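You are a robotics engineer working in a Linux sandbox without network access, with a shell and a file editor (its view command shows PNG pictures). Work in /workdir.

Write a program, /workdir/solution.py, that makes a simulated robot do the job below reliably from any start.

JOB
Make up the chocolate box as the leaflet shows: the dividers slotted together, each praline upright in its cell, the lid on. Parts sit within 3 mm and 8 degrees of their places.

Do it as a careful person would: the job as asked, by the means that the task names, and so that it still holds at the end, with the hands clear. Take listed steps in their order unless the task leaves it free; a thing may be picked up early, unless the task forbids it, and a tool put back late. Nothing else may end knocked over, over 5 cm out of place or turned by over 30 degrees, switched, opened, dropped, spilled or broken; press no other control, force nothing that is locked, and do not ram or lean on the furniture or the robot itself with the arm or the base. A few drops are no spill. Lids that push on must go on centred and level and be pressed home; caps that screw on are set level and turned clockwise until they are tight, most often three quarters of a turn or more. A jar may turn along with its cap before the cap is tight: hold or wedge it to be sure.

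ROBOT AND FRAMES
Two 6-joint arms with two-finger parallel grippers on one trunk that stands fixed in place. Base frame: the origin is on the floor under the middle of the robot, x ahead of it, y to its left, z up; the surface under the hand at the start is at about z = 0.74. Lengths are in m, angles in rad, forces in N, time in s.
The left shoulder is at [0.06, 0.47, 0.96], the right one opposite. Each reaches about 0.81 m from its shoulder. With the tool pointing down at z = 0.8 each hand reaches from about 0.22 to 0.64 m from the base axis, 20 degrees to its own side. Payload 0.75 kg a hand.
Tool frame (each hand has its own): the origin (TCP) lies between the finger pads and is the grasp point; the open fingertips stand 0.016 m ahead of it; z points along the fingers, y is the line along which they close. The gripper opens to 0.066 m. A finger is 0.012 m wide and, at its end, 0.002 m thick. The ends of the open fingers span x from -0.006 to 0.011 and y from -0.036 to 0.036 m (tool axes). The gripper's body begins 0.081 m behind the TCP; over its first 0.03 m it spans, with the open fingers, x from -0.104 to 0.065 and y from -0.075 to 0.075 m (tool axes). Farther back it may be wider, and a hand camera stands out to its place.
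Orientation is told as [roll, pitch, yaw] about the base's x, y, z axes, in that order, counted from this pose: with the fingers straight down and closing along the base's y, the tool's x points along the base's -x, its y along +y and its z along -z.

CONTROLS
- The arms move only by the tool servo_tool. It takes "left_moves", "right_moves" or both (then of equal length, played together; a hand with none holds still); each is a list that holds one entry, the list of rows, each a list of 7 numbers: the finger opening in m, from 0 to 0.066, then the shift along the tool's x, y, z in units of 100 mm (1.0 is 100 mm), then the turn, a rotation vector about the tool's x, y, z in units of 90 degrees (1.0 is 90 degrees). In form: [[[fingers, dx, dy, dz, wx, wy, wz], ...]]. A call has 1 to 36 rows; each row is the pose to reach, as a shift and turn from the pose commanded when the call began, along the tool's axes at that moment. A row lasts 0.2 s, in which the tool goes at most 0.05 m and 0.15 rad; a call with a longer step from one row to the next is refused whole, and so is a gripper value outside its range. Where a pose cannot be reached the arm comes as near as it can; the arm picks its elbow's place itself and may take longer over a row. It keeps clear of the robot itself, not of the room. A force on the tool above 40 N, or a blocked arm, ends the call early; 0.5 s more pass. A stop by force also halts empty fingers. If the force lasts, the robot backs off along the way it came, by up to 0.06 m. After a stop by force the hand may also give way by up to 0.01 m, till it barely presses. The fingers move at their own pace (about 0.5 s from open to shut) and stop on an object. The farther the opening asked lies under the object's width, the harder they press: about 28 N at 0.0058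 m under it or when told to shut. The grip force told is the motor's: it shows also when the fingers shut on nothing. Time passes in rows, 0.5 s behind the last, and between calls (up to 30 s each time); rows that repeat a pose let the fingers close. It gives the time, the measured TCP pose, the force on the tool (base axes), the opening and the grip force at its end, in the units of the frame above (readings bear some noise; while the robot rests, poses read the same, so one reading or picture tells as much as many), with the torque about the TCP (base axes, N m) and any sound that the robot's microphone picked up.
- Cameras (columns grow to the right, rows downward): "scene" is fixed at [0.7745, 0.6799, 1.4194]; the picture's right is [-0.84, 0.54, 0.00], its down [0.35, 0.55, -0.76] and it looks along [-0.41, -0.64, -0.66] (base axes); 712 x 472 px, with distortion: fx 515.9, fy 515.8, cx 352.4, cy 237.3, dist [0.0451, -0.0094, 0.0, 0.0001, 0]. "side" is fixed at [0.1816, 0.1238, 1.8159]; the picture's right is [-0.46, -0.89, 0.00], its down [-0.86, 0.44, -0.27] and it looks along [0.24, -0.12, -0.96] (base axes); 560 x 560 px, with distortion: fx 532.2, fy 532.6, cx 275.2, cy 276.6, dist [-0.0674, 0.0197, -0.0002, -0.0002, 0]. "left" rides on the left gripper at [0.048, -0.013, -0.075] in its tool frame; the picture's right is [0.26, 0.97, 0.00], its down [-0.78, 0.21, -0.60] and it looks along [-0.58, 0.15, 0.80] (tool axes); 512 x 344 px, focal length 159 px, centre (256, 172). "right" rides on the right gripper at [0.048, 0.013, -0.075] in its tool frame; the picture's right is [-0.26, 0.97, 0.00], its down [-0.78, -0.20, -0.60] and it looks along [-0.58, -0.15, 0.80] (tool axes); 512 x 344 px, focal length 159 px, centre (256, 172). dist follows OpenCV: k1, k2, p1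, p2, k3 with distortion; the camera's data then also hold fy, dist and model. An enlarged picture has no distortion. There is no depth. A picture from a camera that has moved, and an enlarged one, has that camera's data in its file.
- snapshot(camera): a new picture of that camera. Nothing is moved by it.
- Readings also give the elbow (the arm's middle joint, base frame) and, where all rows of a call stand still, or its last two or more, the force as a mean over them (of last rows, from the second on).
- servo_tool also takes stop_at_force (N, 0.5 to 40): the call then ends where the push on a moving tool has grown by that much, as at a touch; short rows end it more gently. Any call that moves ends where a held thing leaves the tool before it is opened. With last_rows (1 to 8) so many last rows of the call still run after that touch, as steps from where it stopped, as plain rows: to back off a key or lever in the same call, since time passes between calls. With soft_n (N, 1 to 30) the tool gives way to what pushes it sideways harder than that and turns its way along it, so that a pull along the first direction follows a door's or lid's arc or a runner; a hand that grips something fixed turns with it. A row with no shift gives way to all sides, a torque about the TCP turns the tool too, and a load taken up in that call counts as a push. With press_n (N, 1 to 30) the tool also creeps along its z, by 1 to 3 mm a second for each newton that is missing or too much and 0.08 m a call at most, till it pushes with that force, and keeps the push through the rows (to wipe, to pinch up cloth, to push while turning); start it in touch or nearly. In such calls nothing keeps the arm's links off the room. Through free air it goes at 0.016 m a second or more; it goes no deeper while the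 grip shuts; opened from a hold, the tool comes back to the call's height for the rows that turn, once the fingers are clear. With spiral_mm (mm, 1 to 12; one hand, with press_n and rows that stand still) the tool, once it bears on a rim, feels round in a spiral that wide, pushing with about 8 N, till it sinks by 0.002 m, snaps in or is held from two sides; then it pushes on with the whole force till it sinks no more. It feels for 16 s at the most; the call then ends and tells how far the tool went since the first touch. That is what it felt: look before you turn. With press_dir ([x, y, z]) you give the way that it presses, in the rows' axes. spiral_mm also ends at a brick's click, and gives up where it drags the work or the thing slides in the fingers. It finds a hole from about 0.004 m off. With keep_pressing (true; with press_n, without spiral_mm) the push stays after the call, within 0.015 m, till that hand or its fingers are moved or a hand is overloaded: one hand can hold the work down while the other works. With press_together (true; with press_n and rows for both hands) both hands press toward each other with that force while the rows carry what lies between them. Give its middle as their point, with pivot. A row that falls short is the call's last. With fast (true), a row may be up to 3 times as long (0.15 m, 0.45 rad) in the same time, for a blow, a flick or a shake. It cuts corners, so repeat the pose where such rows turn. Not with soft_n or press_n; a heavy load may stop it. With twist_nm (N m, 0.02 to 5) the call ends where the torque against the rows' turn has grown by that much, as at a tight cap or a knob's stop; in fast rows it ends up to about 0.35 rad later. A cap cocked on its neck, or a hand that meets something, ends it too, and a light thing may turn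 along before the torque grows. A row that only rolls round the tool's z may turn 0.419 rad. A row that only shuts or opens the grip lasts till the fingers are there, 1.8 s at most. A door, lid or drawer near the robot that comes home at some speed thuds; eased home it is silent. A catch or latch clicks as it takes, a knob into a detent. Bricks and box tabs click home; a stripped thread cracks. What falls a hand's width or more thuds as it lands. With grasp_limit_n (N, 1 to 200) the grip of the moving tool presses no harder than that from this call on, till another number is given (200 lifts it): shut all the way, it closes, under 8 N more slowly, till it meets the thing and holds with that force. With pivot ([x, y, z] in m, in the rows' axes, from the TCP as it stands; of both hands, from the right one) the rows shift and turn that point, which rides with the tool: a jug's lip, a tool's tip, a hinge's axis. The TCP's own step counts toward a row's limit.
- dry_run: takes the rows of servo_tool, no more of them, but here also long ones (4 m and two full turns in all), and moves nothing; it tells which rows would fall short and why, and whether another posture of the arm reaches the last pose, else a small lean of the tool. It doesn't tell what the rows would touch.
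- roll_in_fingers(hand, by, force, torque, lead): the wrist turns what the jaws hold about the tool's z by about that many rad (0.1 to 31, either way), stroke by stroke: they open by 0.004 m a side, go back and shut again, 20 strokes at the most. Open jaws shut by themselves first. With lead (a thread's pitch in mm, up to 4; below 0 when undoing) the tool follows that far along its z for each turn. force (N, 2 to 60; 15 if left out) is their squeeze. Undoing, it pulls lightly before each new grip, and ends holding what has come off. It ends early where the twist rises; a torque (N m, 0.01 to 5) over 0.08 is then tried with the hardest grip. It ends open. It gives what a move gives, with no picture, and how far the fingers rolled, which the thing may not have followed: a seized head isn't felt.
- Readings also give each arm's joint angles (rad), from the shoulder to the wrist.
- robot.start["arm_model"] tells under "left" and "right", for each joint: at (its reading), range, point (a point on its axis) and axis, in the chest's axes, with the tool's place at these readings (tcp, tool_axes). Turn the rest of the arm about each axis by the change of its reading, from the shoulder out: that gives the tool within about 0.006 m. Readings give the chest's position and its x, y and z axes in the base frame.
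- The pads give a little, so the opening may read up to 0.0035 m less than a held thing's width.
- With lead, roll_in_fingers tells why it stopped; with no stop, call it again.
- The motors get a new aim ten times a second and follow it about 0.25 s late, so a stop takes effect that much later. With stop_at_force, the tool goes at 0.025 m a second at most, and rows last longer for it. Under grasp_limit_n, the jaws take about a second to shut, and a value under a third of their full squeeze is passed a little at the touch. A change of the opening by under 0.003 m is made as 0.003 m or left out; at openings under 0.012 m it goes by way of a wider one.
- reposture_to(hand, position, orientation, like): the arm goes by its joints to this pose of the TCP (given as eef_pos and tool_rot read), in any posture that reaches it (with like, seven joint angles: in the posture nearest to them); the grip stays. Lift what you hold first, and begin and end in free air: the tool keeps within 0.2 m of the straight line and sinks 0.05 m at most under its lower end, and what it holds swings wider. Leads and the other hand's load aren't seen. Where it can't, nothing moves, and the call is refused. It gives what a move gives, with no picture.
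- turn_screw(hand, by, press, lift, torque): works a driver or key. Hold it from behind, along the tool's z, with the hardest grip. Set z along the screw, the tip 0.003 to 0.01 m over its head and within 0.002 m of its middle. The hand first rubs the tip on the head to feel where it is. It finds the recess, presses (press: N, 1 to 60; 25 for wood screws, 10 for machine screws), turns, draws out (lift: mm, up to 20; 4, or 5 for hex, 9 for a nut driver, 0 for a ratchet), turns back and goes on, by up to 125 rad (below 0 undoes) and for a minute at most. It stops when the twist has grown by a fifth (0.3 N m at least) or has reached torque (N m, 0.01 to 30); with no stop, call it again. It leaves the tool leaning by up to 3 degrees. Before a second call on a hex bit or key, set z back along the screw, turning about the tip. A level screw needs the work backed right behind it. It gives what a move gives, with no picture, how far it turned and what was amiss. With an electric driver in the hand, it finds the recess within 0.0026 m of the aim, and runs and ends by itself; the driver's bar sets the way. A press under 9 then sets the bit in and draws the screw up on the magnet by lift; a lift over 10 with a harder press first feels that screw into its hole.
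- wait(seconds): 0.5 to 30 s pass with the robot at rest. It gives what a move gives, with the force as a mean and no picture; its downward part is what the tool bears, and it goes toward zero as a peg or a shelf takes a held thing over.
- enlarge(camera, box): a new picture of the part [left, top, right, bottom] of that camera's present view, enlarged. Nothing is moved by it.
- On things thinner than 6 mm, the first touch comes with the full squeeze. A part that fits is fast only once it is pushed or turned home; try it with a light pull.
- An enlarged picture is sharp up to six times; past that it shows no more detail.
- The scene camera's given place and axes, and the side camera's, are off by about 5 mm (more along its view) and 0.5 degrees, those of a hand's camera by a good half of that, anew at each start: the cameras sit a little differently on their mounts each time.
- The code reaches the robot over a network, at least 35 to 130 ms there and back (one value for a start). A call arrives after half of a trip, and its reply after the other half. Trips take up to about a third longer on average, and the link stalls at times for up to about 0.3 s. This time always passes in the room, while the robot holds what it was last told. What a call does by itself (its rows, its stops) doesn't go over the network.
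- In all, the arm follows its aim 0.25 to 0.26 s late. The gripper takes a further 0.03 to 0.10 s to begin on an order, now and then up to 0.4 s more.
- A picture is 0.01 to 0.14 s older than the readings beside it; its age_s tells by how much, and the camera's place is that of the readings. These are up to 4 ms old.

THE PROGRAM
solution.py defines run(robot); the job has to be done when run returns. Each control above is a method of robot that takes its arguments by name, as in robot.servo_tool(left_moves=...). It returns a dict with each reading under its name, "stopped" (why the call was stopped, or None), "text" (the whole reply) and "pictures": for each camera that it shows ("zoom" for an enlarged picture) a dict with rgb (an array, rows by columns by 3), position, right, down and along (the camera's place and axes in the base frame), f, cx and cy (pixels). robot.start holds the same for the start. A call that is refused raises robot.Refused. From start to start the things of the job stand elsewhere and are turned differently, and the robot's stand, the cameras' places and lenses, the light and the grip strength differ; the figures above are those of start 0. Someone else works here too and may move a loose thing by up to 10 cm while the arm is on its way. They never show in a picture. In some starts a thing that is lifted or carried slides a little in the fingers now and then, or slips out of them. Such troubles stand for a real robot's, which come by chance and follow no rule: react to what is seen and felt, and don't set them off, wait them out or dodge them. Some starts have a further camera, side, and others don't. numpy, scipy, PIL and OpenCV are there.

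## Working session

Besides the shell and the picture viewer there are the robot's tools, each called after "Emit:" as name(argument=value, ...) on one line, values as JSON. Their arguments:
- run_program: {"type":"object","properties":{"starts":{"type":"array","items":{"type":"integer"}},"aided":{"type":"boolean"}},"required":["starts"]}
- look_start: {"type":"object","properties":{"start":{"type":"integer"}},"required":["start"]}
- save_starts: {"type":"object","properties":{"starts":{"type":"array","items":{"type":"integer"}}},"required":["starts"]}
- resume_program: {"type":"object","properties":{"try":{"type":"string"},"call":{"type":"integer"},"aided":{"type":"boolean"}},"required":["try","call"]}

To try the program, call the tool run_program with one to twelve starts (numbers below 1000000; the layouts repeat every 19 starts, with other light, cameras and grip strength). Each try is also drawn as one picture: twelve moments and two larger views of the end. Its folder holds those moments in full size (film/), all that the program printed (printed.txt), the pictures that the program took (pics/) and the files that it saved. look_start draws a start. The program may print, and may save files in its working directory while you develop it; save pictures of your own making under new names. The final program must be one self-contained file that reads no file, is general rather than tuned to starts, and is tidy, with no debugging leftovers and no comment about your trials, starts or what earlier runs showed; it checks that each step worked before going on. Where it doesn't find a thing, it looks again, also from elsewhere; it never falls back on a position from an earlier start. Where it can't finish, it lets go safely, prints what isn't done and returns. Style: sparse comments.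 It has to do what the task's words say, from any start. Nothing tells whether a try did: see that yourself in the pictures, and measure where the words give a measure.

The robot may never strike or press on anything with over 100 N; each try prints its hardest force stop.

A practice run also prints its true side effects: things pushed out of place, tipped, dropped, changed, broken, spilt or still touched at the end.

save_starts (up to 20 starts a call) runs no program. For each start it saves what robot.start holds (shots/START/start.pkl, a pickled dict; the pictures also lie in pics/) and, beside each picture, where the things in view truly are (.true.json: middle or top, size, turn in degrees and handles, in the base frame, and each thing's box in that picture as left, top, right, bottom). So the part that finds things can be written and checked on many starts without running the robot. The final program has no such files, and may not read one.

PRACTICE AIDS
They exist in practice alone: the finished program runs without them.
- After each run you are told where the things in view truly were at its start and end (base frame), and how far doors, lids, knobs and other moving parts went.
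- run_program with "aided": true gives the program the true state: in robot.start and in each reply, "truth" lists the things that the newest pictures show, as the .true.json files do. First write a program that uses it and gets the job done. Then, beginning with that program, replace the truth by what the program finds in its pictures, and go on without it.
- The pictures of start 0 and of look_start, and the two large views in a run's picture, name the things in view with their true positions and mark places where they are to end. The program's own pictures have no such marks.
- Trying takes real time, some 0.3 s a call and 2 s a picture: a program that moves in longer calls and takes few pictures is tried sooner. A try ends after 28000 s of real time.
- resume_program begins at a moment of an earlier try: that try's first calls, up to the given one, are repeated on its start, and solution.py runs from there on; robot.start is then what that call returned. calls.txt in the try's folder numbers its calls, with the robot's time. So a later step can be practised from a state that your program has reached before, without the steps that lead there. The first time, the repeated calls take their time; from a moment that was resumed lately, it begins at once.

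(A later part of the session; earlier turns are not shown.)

```bash
cd /workdir && cat src/80_pralines.py src/55_pralines_seen.py
```

```text
# ---------------------------------------------------------------- pralines

# As the leaflet shows it: the box's x runs to the right, and the far row comes first.
FILLING = [(colour, Pose([0.04 * k - 0.06, y, FLOOR + CUP_HEIGHT]))
           for y, row in ((0.02, (RED, GOLD, BLUE, WHITE)), (-0.02, (BLUE, WHITE, GOLD, RED)))
           for k, colour in enumerate(row)]
GENTLE = 4
PACKING_DEPTH, TURNING_DEPTH = -1 * MM, 4 * MM
YAWS = np.arange(0, 360, 7.5) * DEG
UPRIGHT = 14 * DEG
IN_FINGERS = (1.5 * MM, 1.5 * MM, 1.5 * MM, 0.06, 0.06, 1e-3)
IN_CELL = (4 * MM, 4 * MM, 0.3 * MM, 0.01, 0.01, 1e-3)


def around(centre, R, depth):
    """Tool pose whose fingertips reach depth past the centre."""
    return Pose(centre - R @ (PAD - [0, 0, depth]), R)


def cell_clearance(place, points):
    """How far the lowest of these points (box axes) stays above what surrounds a cell."""
    inside = (np.abs(points[:, :2] - place.p[:2]) < np.array([16.5, 18]) * MM).all(1)
    over_wall = (np.abs(points[:, :2]) > np.array([78, 38]) * MM).any(1)
    return (points[:, 2] - np.where(over_wall, RIM, np.where(inside, FLOOR, FLOOR + DIVIDER_HEIGHT))).min()


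class PralineWork:
    """Finds the pralines, stands fallen ones up and sets them in their cells."""

    def __init__(self, table):
        self.table, self.arm = table, table.right
        self.loose, self.held, self.errand, self.lost_at, self.delivered = [], None, None, None, False
        self.grips = 0

    def choose_hand(self, point):
        """The right hand, unless the point is a stretch for it and nearer to the left one."""
        to_left, to_right = (norm((point - arm.chain.shoulder)[:2]) for arm in self.table.arms)
        self.arm, other = self.table.arms if to_right > max(to_left, 0.68) else self.table.arms[::-1]
        self.table.park(other)
        return self.arm

    # ------------------------------------------------------------ looking

    def examine(self, point):
        table, arm = self.table, self.choose_hand(point)
        table.chart()
        poses = [table.viewpoint(arm, point, 0.17, side, slant)
                 for side, slant in ((0, 0), (0.8, 0.4), (-0.8, 0.4), (0.4, 0.4), (-0.4, 0.4), (0, 0.5))]
        poses = [pose for pose in poses if pose and table.clearance(pose, WIDE) > 0.02]

        def worth(pair):
            a, b = ((pose @ arm.mount).p - point for pose in pair)
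            return min(norm(a / norm(a) - b / norm(b)), 0.6) - 1.5 * (norm(a) + norm(b))

        arm.opening = WIDE
        poses = max(combinations(poses, 2), key=worth, default=poses)
        views = [table.zoom(arm, [point], 0.03) for pose in poses if table.visit(arm, pose)]
        if not views:
            log('no view of',point*1e3)  #DBG
            return None
        sweet = Praline(views, point)
        log('examine',[v.n for v in views],(point*1e3).round(),sweet.colour,sweet.pose.p*1e3,round(sweet.pose.tilt/DEG),round(sweet.quality,2),round(sweet.fit.share,2)); [keep(v,[(PRALINE[sweet.colour],sweet.pose)],[sweet.fit]) for v in views]  #DBG
        return sweet if sweet.real and abs(sweet.pose.p[2] - TABLE - 0.014) < 0.012 else None

    def note(self, sweet):
        if sweet and all(norm(sweet.pose.p - other.pose.p) > 0.015 for other in self.loose):
            self.loose.append(sweet)
        self.table.sweets = [each.pose.p for each in self.loose]

    def forget(self, sweet):
        self.loose = [each for each in self.loose if each is not sweet]
        self.note(None)

    def collect(self, points, tried):
        """Examines these places until all pralines are known; tells whether they are."""
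        missing = 8 - sum(shape in PRALINE.values() for shape, _ in self.table.packed)
        for point in points:
            known = [(sweet.pose.p, 0.018) for sweet in self.loose] + [(other, 0.01) for other in tried]
            if len(self.loose) < missing and all(norm((point - other)[:2]) > near for other, near in known):
                tried.append(point)
                self.note(self.examine(point))
        return len(self.loose) >= missing

    def search(self, near=None):
        table, tried = self.table, []
        near = np.r_[table.right.chain.shoulder[:2] + [0.38, 0.25] if near is None else near[:2], TABLE]
        arm = self.choose_hand(near)
        arm.opening, self.lost_at = WIDE, None
        for views in table.searches(arm, near):
            table.box = table.box_in(views) or table.box
            if self.collect(table.sweets_in(views), tried):
                return True
            self.choose_hand(near)
        return False

    def take_stock(self):
        if not self.collect(list(self.table.sweets), []):
            self.search()

    # ------------------------------------------------------------ taking

    def holds(self):
        return self.arm.opening == 0 and 0.018 < self.arm.gap < 0.031

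    def close_on(self, pose, tool):
        arm = self.arm
        arm.opening = 0.038
        arm.line(tool + UP * 0.02, tool + UP * 0.012, step=0.008)
        arm.line(tool, step=0.006)
        arm.trim(tool, PAD, (1.2, 1.2, 0.9), 12)
        self.held = Pose(arm.pose.inv @ pose.p * [1, 0, 1], arm.pose.R.T @ pose.R)
        arm.grip(0, grasp_limit_n=GENTLE)
        self.grips += 1
        log('  gripped',round(arm.gap*1e3,1),self.held.p*1e3,arm.reply[arm.side+'_grip_force'])  #DBG
        if not self.holds():
            arm.grip(0.038)
            arm.line(arm.pose + UP * 0.03)

    def take(self, sweet, R, depth, errand):
        """Lifts a praline off the table; errand is what is to be done with it."""
        table, arm, centre = self.table, self.arm, sweet.pose.p
        self.forget(sweet)
        arm.opening, self.lost_at, self.errand = 0.05, centre, errand
        table.travel(arm, around(centre, R, depth) + UP * 0.035)
        view = table.zoom(arm, [centre], 0.028)
        seen = Praline([view], centre, [sweet.colour], [sweet.pose.R[:, 2]], 2 * MM)
        log('take',sweet.colour,view.n,(seen.pose.p-centre)*1e3,round(seen.pose.tilt/DEG),round(seen.quality,2),round(seen.fit.share,2)); keep(view,[(PRALINE[sweet.colour],seen.pose)],[seen.fit])  #DBG
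        if seen.real:
            ray = seen.pose.p - view.pose.p
            centre = seen.pose.p + ray * 0.75 * (centre - seen.pose.p)[2] / ray[2]
            self.close_on(Pose(centre, sweet.pose.R), around(centre, R, depth))
        if self.holds():
            arm.line(arm.pose + UP * 0.012, arm.pose + UP * 0.045, step=0.012)

    def can_work(self, tool):
        return self.table.clearance(tool, 0.04) > 1.5 * MM and self.reaches(tool, 0.59)

    def reaches(self, tool, most):
        return self.arm.can(tool, most) and self.arm.can(tool + UP * 0.045, most)

    def awkwardness(self, tool):
        twist = wrap(heading(tool.R[:, 1]) - np.pi / 2 - self.arm.bearing(tool.p))
        return (max(self.arm.stretch(tool) - 0.55, 0) / 0.025) ** 2 + 0.3 * twist ** 2

    # ------------------------------------------------------------ standing up

    def stand_up(self, sweet):
        """Takes a praline to a free spot, as near to upright as one turn of the wrist allows."""
        axis, options = sweet.pose.R[:, 2], []
        self.choose_hand(sweet.pose.p)
        for yaw in YAWS:
            for lean in np.r_[-40:30:10, 30:56:5] * DEG:
                R = pointing_down(yaw, lean)
                cost = 6 * (R[:, 1] @ axis) ** 2 + self.awkwardness(around(sweet.pose.p, R, TURNING_DEPTH)) + lean ** 2
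                for end in np.arange(-40, 46, 5) * DEG:
                    left = np.arccos(np.clip((pointing_down(yaw, end) @ R.T @ axis)[2], -1, 1))
                    options.append((cost + 8 * left + end ** 2, yaw, lean, end))
        self.table.chart(sweet.pose.p)
        can_take = cache(lambda yaw, lean: self.can_work(around(sweet.pose.p, pointing_down(yaw, lean), TURNING_DEPTH)))
        spot = cache(self.free_spot)
        for _, yaw, lean, end in sorted(options):
            if can_take(yaw, lean) and spot(end):
                log('stand_up',round(sweet.pose.tilt/DEG),(np.array([yaw,lean,end])/DEG).round(),spot(end)[0]*1e3)  #DBG
                errand = partial(self.set_down, sweet.colour, *spot(end))
                return self.take(sweet, pointing_down(yaw, lean), TURNING_DEPTH, errand)
        return self.stand_up(self.in_the_way(sweet))

    def in_the_way(self, sweet):
        """The praline that lies where the leaning hand has to be."""
        to_sweet = sweet.pose.p - self.arm.chain.shoulder
        hand = sweet.pose.p - about_z(heading(to_sweet)) @ [0.08, 0, 0]
        nearer = [each for each in self.loose
                  if norm(each.pose.p - self.arm.chain.shoulder) < norm(to_sweet) and norm(each.pose.p - hand) < 0.1]
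        if not nearer:
            raise Trouble("a praline is out of reach")
        return min(nearer, key=lambda each: norm(each.pose.p - hand))

    def free_spot(self, lean):
        """A point on open ground, and tool axes with this lean that reach it."""
        for point in self.table.open_ground(self.arm):
            tools = [around(point + UP * 0.014, pointing_down(yaw, lean), TURNING_DEPTH) for yaw in YAWS[::2]]
            for tool in sorted(tools, key=self.awkwardness)[:12]:
                if self.can_work(tool):
                    return point, tool.R
        return None

    def set_down(self, colour, point, R):
        arm = self.arm
        lower = -corners(PRALINE[colour], Pose(R=R @ self.held.R))[:, 2].min()
        tool = Pose(point + UP * (lower + 2 * MM) - R @ self.held.p, R)
        arm.carry(tool + UP * 0.05)
        arm.line(tool, step=0.008)
        arm.trim(tool, PAD, (9, 9, 1.5), 4)
        arm.grip(0.04)
        arm.line(arm.pose + UP * 0.04)
        sweet = self.examine(point + UP * CUP_HEIGHT)
        if sweet and sweet.pose.tilt < 30 * DEG:
            sweet.pose = Pose(sweet.pose.p)
        self.note(sweet)
        self.lost_at, self.grips = None if sweet else point, 0

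    # ------------------------------------------------------------ packing

    def lowering(self, place, tool, gap=0.025):
        """The tool raised till its slightly opened fingers clear the cell, and by how much; leaning, it wanders more."""
        spare = 0.5 * MM + 4 * MM * norm(tool.R[:2, 2])
        rise = max(0, spare - cell_clearance(place, (self.table.box.inv @ tool) @ finger_points(max(gap, 0.025) + 0.0035)))
        return tool + UP * rise, rise

    def plan(self, sweet, place):
        """Cost and tool axes for taking and for setting down, with the same lean."""
        table, options = self.table, []
        table.chart(sweet.pose.p)
        for lean in np.arange(0, 41, 5) * DEG:
            ends = [self.lowering(place, around(table.box @ place.p, pointing_down(yaw, lean), PACKING_DEPTH))
                    for yaw in table.box.yaw + YAWS[::2]]
            ends = [(self.awkwardness(tool) + fall / (4 * MM), tool) for tool, fall in ends]
            ends.sort(key=lambda each: each[0])
            starts = [around(sweet.pose.p, pointing_down(yaw, lean), PACKING_DEPTH) for yaw in YAWS[::2]]
            starts.sort(key=self.awkwardness)
            end = next((each for each in ends[:8] if self.reaches(each[1], 0.595)), None)
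            start = next((tool for tool in starts[:14] if self.can_work(tool)), None)
            if start and end:
                options.append((end[0] + 0.5 * self.awkwardness(start) + 5 * lean ** 2, start.R, end[1].R))
        return min(options, key=lambda option: option[0], default=None)

    def pack(self, colour, place):
        self.delivered, self.grips = False, 0
        for _ in range(40):
            try:
                if self.holds():
                    self.errand()
                elif self.delivered:
                    if self.settle(colour, place):
                        return self.table.packed.append((PRALINE[colour], place))
                elif self.lost_at is not None:
                    self.delivered = not self.search(self.lost_at) and self.locate(colour, place) is not None
                else:
                    self.fetch(colour, place)
            except Stopped:
                self.lost_at = self.arm.pose.p
        raise Trouble("a praline could not be set in its cell")

    def fetch(self, colour, place):
        fitting = [sweet for sweet in self.loose if sweet.colour == colour and sweet.pose.tilt < UPRIGHT]
        tipped = [sweet for sweet in self.loose if sweet.pose.tilt >= UPRIGHT]
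        if not fitting and tipped:
            return self.stand_up(min(tipped, key=lambda each: (each.colour != colour, each.pose.tilt)))
        if not fitting:
            self.loose = []
            if not self.search() and all(sweet.colour != colour for sweet in self.loose):
                raise Trouble("a praline is not found")
            return None
        sweet = min(fitting, key=lambda each: norm(each.pose.p - self.table.right.chain.shoulder))
        sweet.pose = Pose(sweet.pose.p)
        self.choose_hand(sweet.pose.p)
        plan = self.plan(sweet, place)
        if plan is None or plan[0] > 12 and norm(sweet.pose.p - self.arm.chain.shoulder) > 0.65:
            return self.stand_up(sweet)
        log('PACK',colour,place.p*1e3,round(plan[0],1),[(np.array([heading(R[:,1])-np.pi/2-self.table.box.yaw,np.arccos(-R[2,2])])/DEG).round() for R in plan[1:]])  #DBG
        return self.take(sweet, plan[1], PACKING_DEPTH + min(self.grips, 3) * MM, partial(self.put, colour, place, plan[2]))

    def see_box(self, arm, things=()):
        table = self.table
        pose = table.track_box(table.zoom(arm, corners(BOX, table.box)), things)
        table.box = pose or table.box
        return pose is not None

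    def put(self, colour, place, R):
        table, arm = self.table, self.arm
        arm.carry(Pose(table.box @ place.p + UP * 0.045 - R @ self.held.p, R))
        guess = along_axis(arm.pose @ self.held.p, arm.pose.R @ self.held.R[:, 2])
        if not self.see_box(arm, [(PRALINE[colour], guess)]):
            table.chart()
            point = next(table.open_ground(arm))
            self.errand = partial(self.set_down, colour, point, pointing_down(arm.bearing(point), np.arccos(-R[2, 2])))
            self.errand()
            return table.bring_box(arm)
        view = table.zoom(arm, [guess.p], 0.016)
        fit = Fit.best([view], PRALINE[colour], [guess, guess + UP * -0.004], [CUP, colour], IN_FINGERS, (5, 2.5, 1.5, 1))
        log('  in hand',view.n,round(arm.gap*1e3,1),self.held.p*1e3,arm.pose.inv@fit.pose.p*1e3,round(fit.pose.tilt/DEG),round(fit.share,2)); keep(view,[(PRALINE[colour],fit.pose)],[fit])  #DBG
        if fit.share > 0.4:
            self.held.p = arm.pose.inv @ fit.pose.p * [1, 0.5, 1]
        return self.release(place, R)

    def release(self, place, R):
        table, arm = self.table, self.arm
        at = self.held.p - [0.4 * MM, 0, 0]
        tool, fall = self.lowering(place, Pose(table.box @ place.p + UP * 1.5 * MM - R @ at, R), arm.gap)
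        self.delivered = True
        for attempt in range(3):
            if attempt:
                arm.line(arm.pose + UP * 0.03, step=0.008)
                arm.anchor()
            goal = tool + UP * (0.5 + attempt) * MM
            arm.line(goal + UP * 0.012, step=0.008)
            arm.trim(goal + UP * 0.012, at, (1, 1, 2), 6)
            arm.line(goal, step=0.004)
            if arm.trim(goal, at, (0.6, 0.6, 1), 12):
                break
        log('  release',round(fall*1e3+1.5,1),(table.box.inv@(arm.pose@at)-place.p)*1e3,arm.force)  #DBG
        arm.relax(arm.gap + 0.0032)
        log('  opened',round(arm.gap*1e3,1),(table.box.inv@(arm.pose@at)-place.p)*1e3)  #DBG
        arm.line(arm.pose + UP * 0.02, step=0.007)
        arm.opening = WIDE
        arm.line(arm.pose + UP * 0.03)

    def in_cell(self, views, colour, place):
        box = self.table.box
        others = [(BOX, box)] + [(shape, box @ at) for shape, at in self.table.packed if norm(at.p - place.p) > MM]
        return Fit(views, PRALINE[colour], box @ place, [CUP, colour], IN_CELL, (6, 3, 1.5, 1), others=others)

    def locate(self, colour, place):
        """Where the praline stands in its cell, or None."""
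        table, arm = self.table, self.arm
        for side in (None, 0, 0.7, -0.7):
            if side is not None:
                arm.opening = WIDE
                table.visit(arm, table.viewpoint(arm, table.box @ place.p, 0.16, side))
            if not self.see_box(arm):
                table.find_box(arm)
                continue
            view = table.zoom(arm, [table.box @ place.p], 0.02)
            fit = self.in_cell([view], colour, place)
            log('  LANDED',colour,view.n,(table.box.inv@fit.pose.p-place.p)*1e3,round(fit.share,2),fit.count,true_miss(table,colour,place)); keep(view,[(PRALINE[colour],fit.pose)],[fit])  #DBG
            if fit.share > 0.3:
                return fit.pose
        return None

    def settle(self, colour, place):
        """Tells whether the praline stands in its cell."""
        pose = self.locate(colour, place)
        self.delivered, self.lost_at = False, None if pose else self.table.box.p
        return pose is not None

    # ------------------------------------------------------------ centring, with the left hand

    def off_centre(self, tolerance):
        """Colours, places and misses of the pralines that stand off the middle of their cells."""
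        table = self.table
        views = table.overlook(lambda: [table.viewpoint(table.left, table.box.p + UP * RIM, 0.21, side, ahead=0.25)
                                        for side in (0, 0.4, -0.4)])
        fits = [(colour, place, self.in_cell(views, colour, place)) for colour, place in FILLING]
        misses = [(colour, place, (table.box.inv @ fit.pose.p - place.p) * [1, 1, 0])
                  for colour, place, fit in fits if fit.share > 0.25]
        for c,p,f in fits: log(' CELL',c,views[0].n,views[1].n,p.p[:2]*1e3,(table.box.inv@f.pose.p-p.p)*1e3,round(f.share,2),f.count,true_miss(table,c,p)); [keep(v,[(PRALINE[c],f.pose)],[f]) for v in views]  #DBG
        return [each for each in misses if norm(each[2]) > tolerance]

    def nudge(self, colour, place, miss):
        """Takes the dome loosely between the fingertips, as low as the cell allows, and closes them over the middle."""
        table, arm = self.table, self.table.left
        radii, heights = np.array(DOMES[colour]).T * MM
        yaw = round(heading(miss) / (45 * DEG)) * 45 * DEG
        for height in np.arange(4 * MM, heights[-1] - 2 * MM, 0.3 * MM):
            gap = 2 * np.interp(height, heights, radii) + 2.6 * MM
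            ways = [around(place.p + UP * height, pointing_down(yaw + side * 90 * DEG), 0) for side in (-1, 1)]
            points = np.vstack([(tool + shift) @ finger_points(gap) for tool in ways for shift in (0, 0.7 * miss)])
            if cell_clearance(place, points) > -MM:
                break
        homeward = arm.chain.shoulder - table.box.p
        tool = max(ways, key=lambda way: (arm.can(table.box @ way, 0.6), (table.box @ way).R[:, 0] @ homeward))
        arm.opening = gap
        table.travel(arm, table.box @ (tool + 0.7 * miss) + UP * 0.03)
        if not self.see_box(arm):
            return
        for shift, tries in ((0.7 * miss + UP * 0.012, 12), (0.7 * miss, 3), (0, 8)):
            arm.line(table.box @ (tool + shift), step=0.004)
            arm.trim(table.box @ (tool + shift), PAD, (0.6, 0.6, 0.8), tries)
            log('  nudge at',(table.box.inv@(arm.pose@PAD)-place.p)*1e3,(arm.pose@PAD-table.box@(tool+shift)@PAD)*1e3,round(arm.gap*1e3,1),arm.force)  #DBG
        arm.relax(gap - 5 * MM, grasp_limit_n=GENTLE)
        grabbed=arm.gap,arm.reply['left_grip_force']  #DBG
        arm.relax(max(gap, arm.gap + 0.0032))
        log('  NUDGE',colour,place.p[:2]*1e3,miss*1e3,round(yaw/DEG),round(height*1e3,1),round(gap*1e3,1),round(grabbed[0]*1e3,1),grabbed[1],(table.box.inv@(arm.pose@PAD)-place.p)*1e3,round(arm.gap*1e3,1),arm.reply['left_grip_force'])  #DBG
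        arm.line(arm.pose + UP * 0.015, arm.pose + UP * 0.04, step=0.007)

def along_axis(p, axis):
    """A pose with this z axis."""
    spin = np.cross(UP, axis) if axis[2] > -0.9999 else np.array([1.0, 0, 0])
    return Pose(p, turn(spin / (norm(spin) + 1e-9) * np.arccos(np.clip(axis[2], -1, 1))))


def directions(count):
    z, angle = np.linspace(1, -1, count), np.arange(count) * 2.39996
    return np.c_[np.sqrt(1 - z * z) * np.cos(angle), np.sqrt(1 - z * z) * np.sin(angle), z]


class Patch:
    """The part of a view around a point, seen straight on, rated for cup and for each dome."""

    SIDE, GRAIN = 84, 0.7 * MM

    def __init__(self, view, point):
        self.eye, distance = view.pose.p, norm(point - view.pose.p)
        self.pose = along_axis(self.eye, (point - self.eye) / distance)
        self.f = distance / self.GRAIN
        u = (np.arange(2 * self.SIDE) - self.SIDE + 0.5) / 2 / self.f
        pixels = view.project(self.pose @ (np.dstack([*np.meshgrid(u, u), np.ones((len(u), len(u)))]) * distance))
        rgb, shown = view.colours(pixels), view.shows(pixels)
        pale = likeness(rgb, WHITE)
        outskirts = shown & (np.hypot(*np.meshgrid(u, u)) * distance > 0.02)
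        ground = np.percentile(pale[outskirts], 70) if shown.mean() > 0.5 else 9
        maps = {stuff: likeness(rgb, stuff) for stuff in (CUP, RED, GOLD, BLUE)}
        coloured = np.maximum.reduce(list(maps.values()))
        maps[WHITE] = 0.35 * (1 - coloured) + 0.65 * ramp(pale - ground, 0.1, 0.3) * (1 - coloured)
        for stuff in (RED, GOLD, BLUE):
            maps[stuff] = np.maximum(maps[stuff], 0.5 * ramp(rgb.max(-1), 215, 245) * ramp(pale - ground, 0.1, 0.3))
        shrink = partial(cv2.resize, dsize=(self.SIDE, self.SIDE), interpolation=cv2.INTER_AREA)
        self.maps = {stuff: shrink(((2 * like - 1) * shown).astype(np.float32)) for stuff, like in maps.items()}

    def masks(self, colour, pose):
        """Where the cup and the dome would show."""
        cup, dome = masks = np.zeros((2, self.SIDE, self.SIDE), np.uint8)
        for mask, part in zip(masks, PRALINE[colour]):
            q = self.pose.inv @ (pose @ part.corners)
            pixels = q[:, :2] / q[:, 2:] * self.f + (self.SIDE - 1) / 2
            cv2.fillConvexPoly(mask, cv2.convexHull(np.round(pixels * 8).astype(np.int32)), 1, cv2.LINE_8, 3)
        if (self.eye - pose.p) @ pose.R[:, 2] > 0:
            return cup > dome, dome > 0
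        return cup > 0, dome > cup

    def score(self, colour, pose):
        cup, dome = self.masks(colour, pose)
        return (self.maps[CUP][cup].sum() + self.maps[colour][dome].sum()) * (self.GRAIN / (12.3 * MM)) ** 2 / np.pi

    def match(self, colour, pose):
        """Best score with the praline shifted across the view, and the ray to it there."""
        edge = self.SIDE // 2 - 24
        scores = sum(cv2.matchTemplate(self.maps[stuff], mask[edge:-edge, edge:-edge].astype(np.float32), cv2.TM_CCORR)
                     for stuff, mask in zip((CUP, colour), self.masks(colour, pose)))
        _, best, _, at = cv2.minMaxLoc(scores)
        return best, self.pose.R @ np.r_[(np.array(at) - edge) / self.f, 1]


def nearest_point(eyes, rays, guess):
    """Where the rays meet, leaning on the guess's height."""
    rows = [np.eye(3) - np.outer(ray, ray) / (ray @ ray) for ray in rays]
    prior = np.diag([1e-6, 1e-6, 0.02])
    return np.linalg.solve(sum(rows) + prior, sum(row @ eye for row, eye in zip(rows, eyes)) + prior @ guess)


class Praline:
    """Colour and pose of the praline near a point; real tells whether there is one."""

    def __init__(self, views, point, colours=tuple(DOMES), axes=directions(120), height=5 * MM, others=()):
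        patches, found = [Patch(view, point) for view in views], []
        for colour in colours:
            for axis in axes:
                scores, rays = zip(*[patch.match(colour, along_axis(point, axis)) for patch in patches])
                found.append((sum(scores), colour, axis, rays))
        found.sort(key=lambda each: -each[0])
        self.quality, sigma = -9, (height, height, height, 0.2, 0.2, 1e-3)
        for _, colour, axis, rays in found[:4]:
            guess = along_axis(nearest_point([patch.eye for patch in patches], rays, point), axis)
            fit = Fit(views, PRALINE[colour], guess, [CUP, colour], sigma, (2.5, 1.5, 1), 2 * MM, others)
            quality = np.mean([patch.score(colour, fit.pose) for patch in patches])
            if quality > self.quality:
                self.quality, self.colour, self.pose, self.fit = quality, colour, fit.pose, fit
        self.real = self.fit.share > 0.25 and max(self.quality, 0) + self.fit.share > 0.65
```

```bash
cd /workdir && ls runs/046_start197 | head -30; cat dev/st.sh; f=$(ls runs/046_start197/*.txt | grep -i log); awk '/the pralines/{p=1} p' $f | cut -c1-230 | head -220
```

```text
calls.txt
film
film.png
log.txt
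pics
printed.txt
solution.py
z.pkl
for d in /workdir/runs/$1_*; do echo $(basename $d) $(grep -c NUDGE $d/log.txt) nudges $(grep -c STOP $d/log.txt) stops $(grep -c stand_up $d/log.txt) standups $(grep -c PACK $d/log.txt) packs $(grep -c CHECK $d/log.txt) checks $(grep -c 'lid gripped' $d/log.txt) lid $(grep -c carry $d/log.txt) carry $(grep -c pinched $d/log.txt) pinched $(grep -c squared $d/log.txt) squared; done
for d in /workdir/runs/$1_*; do awk -v d=$(basename $d) '/^STEP/{s=$0} /^STOP/{print d, "|", substr(s,6,16), "|", $0}' $d/log.txt; done | sed 's/; the commanded pose is now the measured one//' | cut -c1-190
STEP finding the pralines 151.3
examine [76, 77] [486. -92. 754.] 1 [487.33 -91.55 756.9 ] 3 0.97 0.77
examine [78, 79] [ 404. -150.  754.] 3 [ 404.88 -150.84  758.15] 2 0.86 0.71
examine [80, 81] [ 304. -134.  754.] 2 [ 304.14 -135.3   758.09] 2 1.01 0.81
examine [82, 83] [ 462. -218.  754.] 1 [ 461.59 -217.91  756.78] 2 0.97 0.82
examine [84, 85] [620. -22. 754.] 3 [624.92 -22.64 751.97] 133 0.98 0.71
examine [86, 87] [560. -92. 754.] 4 [558.03 -94.02 757.4 ] 1 0.69 0.77
examine [88, 89] [ 520. -240.  754.] 4 [ 518.42 -241.02  757.9 ] 2 0.72 0.7
examine [90, 91] [636.  22. 754.] 4 [643.47  31.44 765.78] 56 0.09 0.08
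examine [92, 93] [ 260. -126.  754.] 4 [ 262.2  -130.9   738.25] 28 0.37 0.0
examine [94, 95] [ 258. -542.  754.] 4 [ 264.12 -528.56  754.55] 0 -0.29 0.0
examine [96, 97] [694. 420. 754.] 4 [688.54 418.69 760.28] 45 -0.38 0.03
examine [99, 100] [636.  20. 754.] 4 [643.75  29.77 765.17] 54 0.19 0.05
examine [102, 103] [278. -94. 754.] 2 [274.69 -90.19 753.44] 92 0.91 0.82
STEP bringing the box within reach 324.1
spot <[358.  68. 740.] [  0.   0. 150.]> 7.215
close left 105 <[497.1 157.3 740.3] [ 0.2 -0.1 10.1]> 1.0 412
carry <[-10.   40.2  32. ] [  0. 180.   0.]> <[358.  68. 740.] [  0.   0. -30.]> [0.   0.   0.02]
close left 106 <[497.4 157.1 740.1] [ 0.3  0.2 10. ]> 0.99 285
     trim 0 True [ 1.   1.2 -0.   0.3] [ 1.   1.2 -0. ] [ 1.   1.2 -0. ]
wall 0.001
close left 108 <[357.5  67.5 740.4] [  0.   -0.  -29.5]> 1.0 399
STEP the long divider 366.3
close 109 <[564.9 396.8 745.9] [  0.    0.1 -89.3]> 0.75 327
close 110 <[565.4 396.6 745.9] [  1.3  -1.2 -89.4]> 0.72 313
     trim 0 True [-0.7 -0.6 -1.   0.1] [-0.7 -0.6 -1. ] [-0.7 -0.6 -1. ]
pinched 0.7 <[-21.   -0.1  26.6] [  -0.2 -179.9    2.3]>
  watch 111 <[357.5  67.6 740.6] [ -0.2   0.2 -29.6]> 0.98 252
  watch 112 <[358.8  66.4 740.4] [ -0.4   0.2 -29.7]> 0.94 335
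  fit: hand <[-18.2  -0.6  27.3] [  0.6 179.9   0.2]> place <[-1.7 -3.3 39.9] [ 0.1 -0.3 15.4]> 0.79 411 [ 1.  -1.8  3.3]
     trim 3 True [ 0.8 -1.1  1.2  0. ] [ 0.7 -1.3  0.6] [ 2.5 -1.1  2. ]
  watch 113 <[357.6  67.5 740.7] [ -0.3   0.2 -29.6]> 1.0 241
  watch 114 <[358.9  66.8 740.4] [  0.1  -0.  -29.5]> 0.87 302
  fit: hand <[-18.6  -0.9  26.8] [  -0.3 -179.8   -0.4]> place <[ 0.3  1.1 29.1] [-0.5 -0.1 14.8]> 0.85 449 [ 5.  -6.4 -0.2]
     trim 3 True [-0.3 -1.2  0.8  0.4] [-0.9 -1.8 -1.4] [ 0.7 -1.2  1.9]
     trim 0 True [ 0.6 -0.5 -0.6 -0.1] [ 0.6 -0.5 -0.6] [ 0.6 -0.5 -0.6]
     trim 0 True [ 0.  -0.3  0.6 -0.1] [ 0.  -0.3  0.6] [ 0.  -0.3  0.6]
  watch 115 <[357.7  67.2 740.6] [ -0.    0.1 -29.6]> 1.0 203
  watch 116 <[358.7  66.2 740.2] [ -0.6   0.1 -29.5]> 0.95 286
  fit: hand <[-18.6  -1.   27. ] [  -0.3 -180.    -0.1]> place <[0.6 1.  3.1] [ 0.1 -0.3 -0.1]> 0.85 454 [ 0.8 -1.5  3.5]
     trim 1 True [-0.1 -0.6 -0.1  0.2] [-0.1 -0.8 -0.1] [ 0.8 -0.6  0.4]
  seat 0 <[0.3 0.5 1.6] [ 0.1  0.1 -0.2]> [ 1.4 -1.7 -1.8] 0.7
  watch 117 <[357.8  67.3 740.6] [ -0.    0.1 -29.6]> 0.99 463
  watch 118 <[358.9  66.6 740.5] [  0.   -0.1 -29.6]> 0.81 321
  fit: hand <[-19.3   1.1  75.7] [   0.2 -179.8   -0.1]> place <[ 0.6  0.7 -0.2] [-0.2  0.1  0. ]> 0.94 649 [ 6.7 -9.  -3.6]
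 CHECK 157 <[ 0.6  0.7 -0.2] [-0.2  0.1  0. ]> 0.7
STEP short divider 1 403.4
close 119 <[494.5 477.6 745.3] [  0.   -0.  -89.4]> 0.84 185
close 120 <[494.4 477.5 745.4] [  0.1  -0.1 -89.4]> 0.87 194
     trim 1 True [-0.4 -0.4 -0.4 -0.2] [-0.6 -1.4 -1. ] [-0.4 -0.4 -0.4]
pinched 0.7 <[11.5 -0.5 30.5] [ -0.3 180.   -0.3]>
  watch 121 <[357.3  67.3 740.7] [ -0.2   0.1 -29.6]> 0.99 257
  watch 122 <[359.   66.6 740.2] [ -0.   -0.1 -29.6]> 0.81 329
  fit: hand <[11.7 -0.  31.2] [ -0.1 179.8   0.1]> place <[-1.6 -0.1 38.4] [  0.   -0.2 -20.1]> 0.69 154 [ 0.4 -1.2  4.2]
  fit: hand <[13.3 -0.  31.3] [  -0.  -179.9   -0.2]> place <[-3.1  0.4 38.3] [  0.   0. -20.]> 0.78 182 [ 0.4 -1.2  4.2]
  slot [ 0.56  0.79 13.34] 0.92 614
     trim 0 True [-0.3  0.9  0.3 -0.3] [-0.3  0.9  0.3] [-0.3  0.9  0.3]
  watch 123 <[357.5  67.5 740.6] [ -0.2   0.  -29.6]> 0.97 267
  watch 124 <[358.9  66.6 740.3] [ -0.   -0.1 -29.5]> 0.82 330
  fit: hand <[13.2 -0.  30.5] [  -0.5 -179.3   -0.2]> place <[-0.4 -0.2 30.4] [  0.2   0.7 -19.4]> 0.77 174 [ 0.  -1.2  3.5]
  fit: hand <[13.2  0.  30.5] [  -0.6 -179.3   -0.3]> place <[-0.4 -0.2 30.4] [  0.1   0.7 -19.4]> 0.77 174 [ 0.  -1.2  3.5]
  slot [ 0.51  0.72 13.41] 0.9 598
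     trim 0 True [ 0.5 -0.7  1.4  0. ] [ 0.5 -0.7  1.4] [ 0.5 -0.7  1.4]
     trim 3 True [-0.1 -0.7  0.6 -0.5] [-0.1 -1.6  0.6] [ 1.2 -0.7  0.9]
     trim 3 True [ 0.2 -0.7 -0.2  0.1] [-1.3 -1.1 -0.2] [ 0.3 -0.7  0. ]
  watch 125 <[357.6  68.4 740.9] [ -0.2  -0.  -29.3]> 0.98 246
  watch 126 <[359.2  67.6 740.3] [ -0.1  -0.1 -29.3]> 0.79 318
  fit: hand <[13.5  0.3 30.3] [  -0.2 -179.4   -0.4]> place <[ 0.1  0.4 13.8] [ 0.  -0.1 -0.6]> 0.67 124 [ 0.  -0.1  3.5]
  fit: hand <[13.6  0.3 30.2] [  -0.1 -179.4   -0.4]> place <[-0.   0.4 13.9] [ 0.  -0.2 -0.6]> 0.66 125 [ 0.  -0.1  3.5]
  slot [ 0.52  0.75 13.38] 0.9 611
     trim 1 True [-0.4  0.  -0.1  0.1] [-1.2  0.  -0.2] [-0.4  0.4 -0.1]
  mouth <[ 0.2 -0.9  6.8] [-0.3  0.1 -0.2]> [ 1.1 -0.6  4.9]
     trim 0 True [-0.8  0.2 -1.8  0.1] [-0.8  0.2 -1.8] [-0.8  0.2 -1.8]
  seat 0 <[ 0.7 -0.   1.7] [-0.   0.   0.1]> [-3.7  3.3  3.7] 0.7
  watch 127 <[358.2  69.  741.1] [  0.4  -0.1 -29.2]> 0.94 383
  watch 128 <[359.5  68.1 740.2] [ -0.   -0.1 -29.2]> 0.8 333
  fit: hand <[12.1 55.9 74.3] [179.3  -0.6   0.2]> place <[0.3 0.1 0.4] [-0.6  0.4  0.3]> 0.95 316 [ 1.4 -0.8  3.3]
 CHECK 77 <[0.3 0.1 0.4] [-0.6  0.4  0.3]> 0.4
STEP short divider 2 449.6
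close 129 <[494.8 357.7 745.9] [  0.   -0.  -89.4]> 0.79 175
close 130 <[495.1 357.6 745.9] [  0.3  -0.3 -89.4]> 0.86 197
     trim 0 True [ 0.4 -0.4 -0.4 -0.2] [ 0.4 -0.4 -0.4] [ 0.4 -0.4 -0.4]
pinched 0.7 <[11.3  0.1 30.2] [ -0.3 180.   -0.6]>
  watch 131 <[357.7  68.8 740.6] [ -0.4  -0.2 -29.2]> 0.99 314
  watch 132 <[359.5  68.1 740.2] [ -0.   -0.1 -29.1]> 0.82 328
  fit: hand <[11.7  0.6 31.1] [   0.3 -178.7    0. ]> place <[-0.9  0.9 38.4] [ 0.2  0.4 19.8]> 0.73 164 [ 1.9 -1.4  4.1]
  fit: hand <[12.9  0.7 30.9] [  -0.1 -179.     0.1]> place <[-2.1  0.6 38.6] [ 0.3  0.1 20.1]> 0.78 186 [ 1.9 -1.4  4.1]
  slot [39.95  0.72 13.45] 0.87 570
     trim 0 True [-0.3  1.   0.  -0. ] [-0.3  1.   0. ] [-0.3  1.   0. ]
  watch 133 <[357.6  68.6 740.6] [ -0.3  -0.1 -29.2]> 0.98 305
  watch 134 <[359.5  68.1 740.2] [ -0.   -0.1 -29.1]> 0.81 324
  fit: hand <[13.   0.8 30.4] [  -0.3 -179.2    0.2]> place <[-0.3  0.2 30.3] [ 0.2 -0.  20.2]> 0.76 179 [ 0.8 -1.5  4.2]
  fit: hand <[13.   0.8 30.4] [  -0.3 -179.2    0.2]> place <[-0.3  0.2 30.3] [ 0.3 -0.  20.2]> 0.76 179 [ 0.8 -1.5  4.2]
  slot [39.96  0.71 13.43] 0.87 561
     trim 0 True [-0.1 -0.1  1.  -0.1] [-0.1 -0.1  1. ] [-0.1 -0.1  1. ]
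     trim 0 True [ 0.6  0.1 -0.1 -0.1] [ 0.6  0.1 -0.1] [ 0.6  0.1 -0.1]
     trim 1 True [-0.2  0.5  0.2 -0.1] [-0.2  0.5  0.2] [-0.2  0.9  0.2]
  watch 135 <[357.7  68.6 740.7] [ -0.3   0.1 -29.2]> 0.95 249
  watch 136 <[359.5  68.1 740.3] [ -0.   -0.1 -29.2]> 0.8 321
  fit: hand <[13.3  0.4 30.1] [  -0.3 -179.3    0.3]> place <[ 0.1  0.4 14.2] [-0.2  0.2  0.5]> 0.66 116 [-0.1 -1.5  4.1]
  fit: hand <[13.4  0.4 30. ] [  -0.2 -179.2    0.2]> place <[ 0.1  0.4 14.3] [-0.2  0.2  0.4]> 0.66 116 [-0.1 -1.5  4.1]
  slot [39.89  0.75 13.33] 0.86 579
     trim 3 True [ 0.1  0.   0.2 -0.6] [0.1 0.  0.2] [0.5 1.  0.3]
  mouth <[1.1 0.5 5.1] [0.3 0.  0.6]> [-7.8  9.5  2.2]
     trim 0 True [ 0.6 -0.2 -0.1 -0.6] [ 0.6 -0.2 -0.1] [ 0.6 -0.2 -0.1]
  seat 0 <[ 1.4 -0.4  0.3] [0.1 0.1 0.5]> [-1.6  0.8  4.3] 0.7
  watch 137 <[358.5  69.3 740.6] [  0.3  -0.1 -28.9]> 0.94 372
  watch 138 <[360.   68.7 740.3] [ -0.   -0.1 -28.8]> 0.81 328
  fit: hand <[14.3 54.7 75.3] [-179.7    1.    -0. ]> place <[ 0.3 -0.2  0.4] [0.2 0.4 0.3]> 0.98 279 [1.  0.  3.8]
 CHECK 77 <[ 0.3 -0.2  0.4] [0.2 0.4 0.3]> 0.5
STEP short divider 3 493.1
close 139 <[428.5 347.5 745.9] [  0.   -0.  -89.5]> 0.81 179
close 140 <[428.6 347.2 745.7] [  0.2  -0.2 -89.5]> 0.86 197
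     trim 0 True [ 0.4  0.2  1.  -0. ] [0.4 0.2 1. ] [0.4 0.2 1. ]
pinched 0.7 <[11.6  0.1 28.7] [  0.2 179.9  -0. ]>
  watch 141 <[358.6  69.5 740.9] [ -0.1   0.  -28.9]> 0.96 227
  watch 142 <[360.   68.7 740.2] [ -0.   -0.1 -28.8]> 0.82 326
  fit: hand <[12.1 -0.3 28.7] [ -0.3 179.5   0.1]> place <[-2.7  1.1 39.6] [  0.1  -0.7 -20.1]> 0.67 152 [0.5 0.1 4.2]
  fit: hand <[13.5 -0.1 29. ] [  -0.2 -179.9   -0.1]> place <[-3.9  1.7 39.3] [  0.2  -0.2 -19.8]> 0.83 191 [0.5 0.1 4.2]
  slot [-39.73   1.01  13.32] 0.93 585
     trim 2 True [-0.1  0.6 -0.2  0.1] [-0.1  0.6 -0.2] [1.  1.3 1.7]
  watch 143 <[358.6  69.7 740.6] [ -0.2  -0.  -28.9]> 0.97 248
  watch 144 <[359.9  68.6 740.2] [ -0.   -0.1 -28.8]> 0.82 324
  fit: hand <[13.4  0.4 28.9] [  -0.4 -179.6   -0.2]> place <[ 0.5  0.3 30.4] [ -0.1   0.1 -19.9]> 0.79 179 [ 4.1 -4.9 -6.8]
  fit: hand <[13.4  0.4 28.9] [  -0.5 -179.7   -0.3]> place <[ 0.5  0.3 30.4] [ -0.1   0.1 -19.9]> 0.79 179 [ 4.1 -4.9 -6.8]
  slot [-39.69   0.92  13.39] 0.92 572
     trim 0 True [ 0.7  0.5 -0.4 -0.1] [ 0.7  0.5 -0.4] [ 0.7  0.5 -0.4]
     trim 1 True [ 0.2  0.6  1.  -0.1] [-4.   0.5 -0.9] [0.2 0.6 1. ]
     trim 1 True [ 0.8 -0.  -0.3 -0.1] [-1.4 -0.6 -0.9] [ 0.8 -0.  -0.3]
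  watch 145 <[358.6  70.1 740.7] [ -0.2  -0.  -29.1]> 0.87 244
  watch 146 <[360.   69.2 740.3] [ -0.   -0.1 -29. ]> 0.81 320
  fit: hand <[13.5  0.2 29. ] [  -0.3 -179.7   -0.2]> place <[ 0.5 -0.3 13.6] [ 0.  -0.   0.3]> 0.63 109 [ 0.8 -0.7  4.1]
  fit: hand <[13.5  0.2 28.9] [  -0.2 -179.7   -0.2]> place <[ 0.5 -0.4 13.6] [ 0.  -0.   0.2]> 0.62 107 [ 0.8 -0.7  4.1]
  slot [-39.59   0.83  13.43] 0.88 567
     trim 0 True [ 0.   0.2 -0.1  0.2] [ 0.   0.2 -0.1] [ 0.   0.2 -0.1]
  mouth <[ 0.8 -0.1  6.4] [-0.1  0.  -0.2]> [ 1.2 -0.6  4.4]
     trim 0 True [ 0.1  0.1 -1.4  0.2] [ 0.1  0.1 -1.4] [ 0.1  0.1 -1.4]
  seat 0 <[ 0.7 -0.   1. ] [-0.1 -0.  -0.1]> [ 0.2 -1.3  3.9] 0.7
  watch 147 <[358.8  70.5 740.8] [  0.2  -0.2 -29.3]> 0.83 337
  watch 148 <[360.2  69.6 740.2] [  0.   -0.1 -29.2]> 0.82 336
  fit: hand <[12.1 55.6 75.3] [179.6   0.1  -0.4]> place <[0.4 0.3 0.4] [-0.1 -0.1  0.1]> 0.98 271 [ 0.6 -0.8  4.4]
 CHECK 77 <[0.4 0.3 0.4] [-0.1 -0.1  0.1]> 0.4
STEP the pralines 535.1
PACK 1 [-60.   20.   14.2] 4.2 [array([59., 25.]), array([105.,  25.])]
take 1 149 [-0.5  -0.33  0.66] 3 0.95 0.87
     trim 0 True [-0.5 -0.9  0.7 -0.1] [-0.5 -0.9  0.7] [-0.5 -0.9  0.7]
  gripped 24.1 [ 2.62 -0.   16.14] 4.2
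  watch 150 <[359.7  68.7 740.9] [ -0.5  -0.  -29. ]> 0.9 193
  in hand 151 24.1 [ 2.62 -0.   16.14] [ 3.38 -0.27 15.32] 3 0.68
     trim 0 True [ 0.  -0.8 -1.9  0.2] [ 0.  -0.8 -1.9] [ 0.  -0.8 -1.9]
     trim 5 True [-0.   0.2 -0.3  0.1] [-2.2 -1.  -1.9] [1.6 0.3 0.3]
  release 14.0 [ 0.22 -0.09 14.77] [-3.4 -5.2  2.5]
  opened 27.2 [ 0.1  -0.89 14.46]
  watch 152 <[359.5  68.5 740.9] [ -0.4   0.  -29.1]> 0.89 225
  LANDED 1 153 [ 0.3  -1.39  0.13] 0.6 47 
PACK 2 [-20.   20.   14.2] 3.7 [array([104.,  20.]), array([90., 20.])]
take 2 154 [-0.07 -0.55  0.76] 2 0.98 0.93
     trim 1 True [-0.1 -0.5  0.6 -0.1] [-0.1 -0.5  0.6] [ 0.5 -0.3  1.1]
  gripped 24.1 [ 2.53 -0.   16.32] 5.6
  watch 155 <[359.4  69.2 740.5] [ -0.3   0.2 -29. ]> 0.96 300
  in hand 156 24.1 [ 2.53 -0.   16.32] [ 2.11 -0.04 16.09] 1 0.75
     trim 5 True [-1.   1.3 -2.3 -0.1] [-1.   0.6 -2.3] [1.6 1.4 1. ]
     trim 1 True [-0.1 -0.1 -0.4  0.3] [-0.7 -0.1 -1.3] [-0.1 -0.1 -0.4]
  release 12.1 [-0.16  0.07 13.05] [2.4 4.  2.1]
  opened 27.2 [ 0.14 -0.16 14.35]
  watch 157 <[359.3  69.4 740.4] [ -0.1   0.1 -29.1]> 0.96 328
  LANDED 2 158 [-0.2  -0.04  0.06] 0.76 68 
PACK 3 [20.  20.  14.2] 3.7 [array([74., 20.]), array([90., 20.])]
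take 3 159 [-0.54 -0.25  0.26] 2 0.83 0.72
     trim 0 True [ 0.9 -0.2  0.3  0.2] [ 0.9 -0.2  0.3] [ 0.9 -0.2  0.3]
  gripped 24.1 [ 1.57 -0.   17.02] 4.8
  watch 160 <[359.4  69.  740.4] [ -0.1   0.4 -29. ]> 0.94 234
  in hand 161 24.1 [ 1.57 -0.   17.02] [ 1.66  0.12 17.2 ] 0 0.7
     trim 0 True [ 0.7 -0.5 -0.6 -0.2] [ 0.7 -0.5 -0.6] [ 0.7 -0.5 -0.6]
     trim 0 True [ 0.   0.1  0.  -0.1] [0.  0.1 0. ] [0.  0.1 0. ]
  release 11.3 [ 0.04 -0.04 11.76] [0.7 0.6 3.3]
  opened 26.9 [-0.26 -0.2  11.65]
  watch 162 <[359.3  69.  740.5] [ -0.1   0.3 -29. ]> 0.97 271
  LANDED 3 163 [0.28 1.49 0.02] 0.37 38 
PACK 4 [60.  20.  14.2] 4.2 [array([59., 25.]), array([75., 25.])]
take 4 164 [-0.57 -0.3   0.66] 0 0.42 0.86
     trim 1 True [0.2 0.3 0.6 0.1] [0.2 0.3 0.6] [1.3 0.3 0.9]
  gripped 24.8 [ 2.09  0.   16.52] 2.6
  watch 165 <[359.2  69.1 740.6] [ -0.    0.2 -29. ]> 0.95 184
  in hand 166 24.8 [ 2.09  0.   16.52] [ 2.89 -0.64 16.74] 1 0.75
     trim 3 True [ 0.2 -0.6  0.5 -0.1] [ 0.2 -2.1  0.5] [ 0.4 -0.6  1. ]
     trim 8 True [0.3 0.4 1.  0.4] [-0.9  0.4 -1. ] [1.2 1.6 3.1]
  release 13.7 [ 0.33 -0.36 13.2 ] [ 2.4  3.7 -7. ]
  opened 27.9 [ 0.2   0.06 13.7 ]
  watch 167 <[359.   69.3 740.7] [ -0.    0.2 -29. ]> 0.9 180
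  LANDED 4 168 [ 0.69 -0.63  0.24] 0.74 67 
stand_up 1 [38. 20. 20.] [ 480. -378.  740.]
take 4 169 [-0.64 -0.4   0.8 ] 1 0.31 0.92
     trim 4 True [-0.9  0.8 -0.8  0.3] [-1.5  0.8 -1.3] [1.8 1.1 1.4]
  gripped 24.8 [ 3.62  0.   12.44] 4.0
     trim 0 True [ 0.9 -0.5  1.3  0.2] [ 0.9 -0.5  1.3] [ 0.9 -0.5  1.3]
examine [170, 171] [ 480. -378.  751.] 4 [ 480.02 -377.62  751.76] 1 0.75 0.77
stand_up 133 [ 45.  50. -40.] [ 378. -230.  746.]
take 3 172 [-1.51 -0.7   0.39] 136 1.06 0.85
     trim 8 True [ 1.  -0.  -0.2 -0.7] [ 0.1 -3.8 -0.7] [ 1.  -0.   0.1]
  gripped 25.5 [ 2.08 -0.   12.89] 4.5
STOP right stopped in row 14 (right hand): the held thing left the tool; the commanded pose is now the measured one [-3.4 -1.2  0. ] 694.3 <[ 439.4 -157.5  777.2] [  52.  -154.3   -6.1]>
anchor right [ 0.  -0.3 -0.4 -0.1  0.3  0.1] [[0.2, -0.1, -0.4, -0.0, 0.2, 0.6], [-0.1, 0.0, -0.0, -0.4, 0.1, -0.0]] None
examine [174, 175] [ 478. -118.  754.] 3 [ 478.84 -117.74  757.95] 141 1.1 0.79
stand_up 141 [52.  0. 45.] [ 378. -230.  746.]
take 3 176 [-0.46  0.51  0.57] 142 0.97 0.83
     trim 5 True [ 0.6  1.  -0.5  0.1] [-1.5  1.  -2. ] [0.6 2.2 1. ]
  gripped 25.2 [ 1.73  0.   12.48] 4.6
     trim 0 True [ 0.5 -1.   1.3 -0.2] [ 0.5 -1.   1.3] [ 0.5 -1.   1.3]
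examine [177, 178] [ 378. -230.  757.] 3 [ 377.41 -220.89  759.05] 95 0.9 0.77
stand_up 95 [  0. -40.  45.] [ 378. -230.  746.]
take 3 179 [1.27 0.4  1.73] 94 0.9 0.89
     trim 0 True [-0.6  0.3 -0.5  0. ] [-0.6  0.3 -0.5] [-0.6  0.3 -0.5]
  gripped 24.1 [ 2.73 -0.   12.8 ] 3.8
     trim 0 True [ 0.  -1.5  0.3 -0.5] [ 0.  -1.5  0.3] [ 0.  -1.5  0.3]
examine [180, 181] [ 378. -230.  757.] 3 [ 375.04 -229.12  757.94] 1 0.85 0.72
PACK 3 [-60.  -20.   14.2] 3.4 [array([60., 15.]), array([105.,  15.])]
take 3 182 [-0.4  -0.37  0.59] 2 0.8 0.69
     trim 4 True [ 0.4 -0.4  0.5 -0.1] [ 0.4 -2.   0.4] [ 2.3 -0.4  1.8]
  gripped 24.1 [ 1.97 -0.   16.62] 4.0
```

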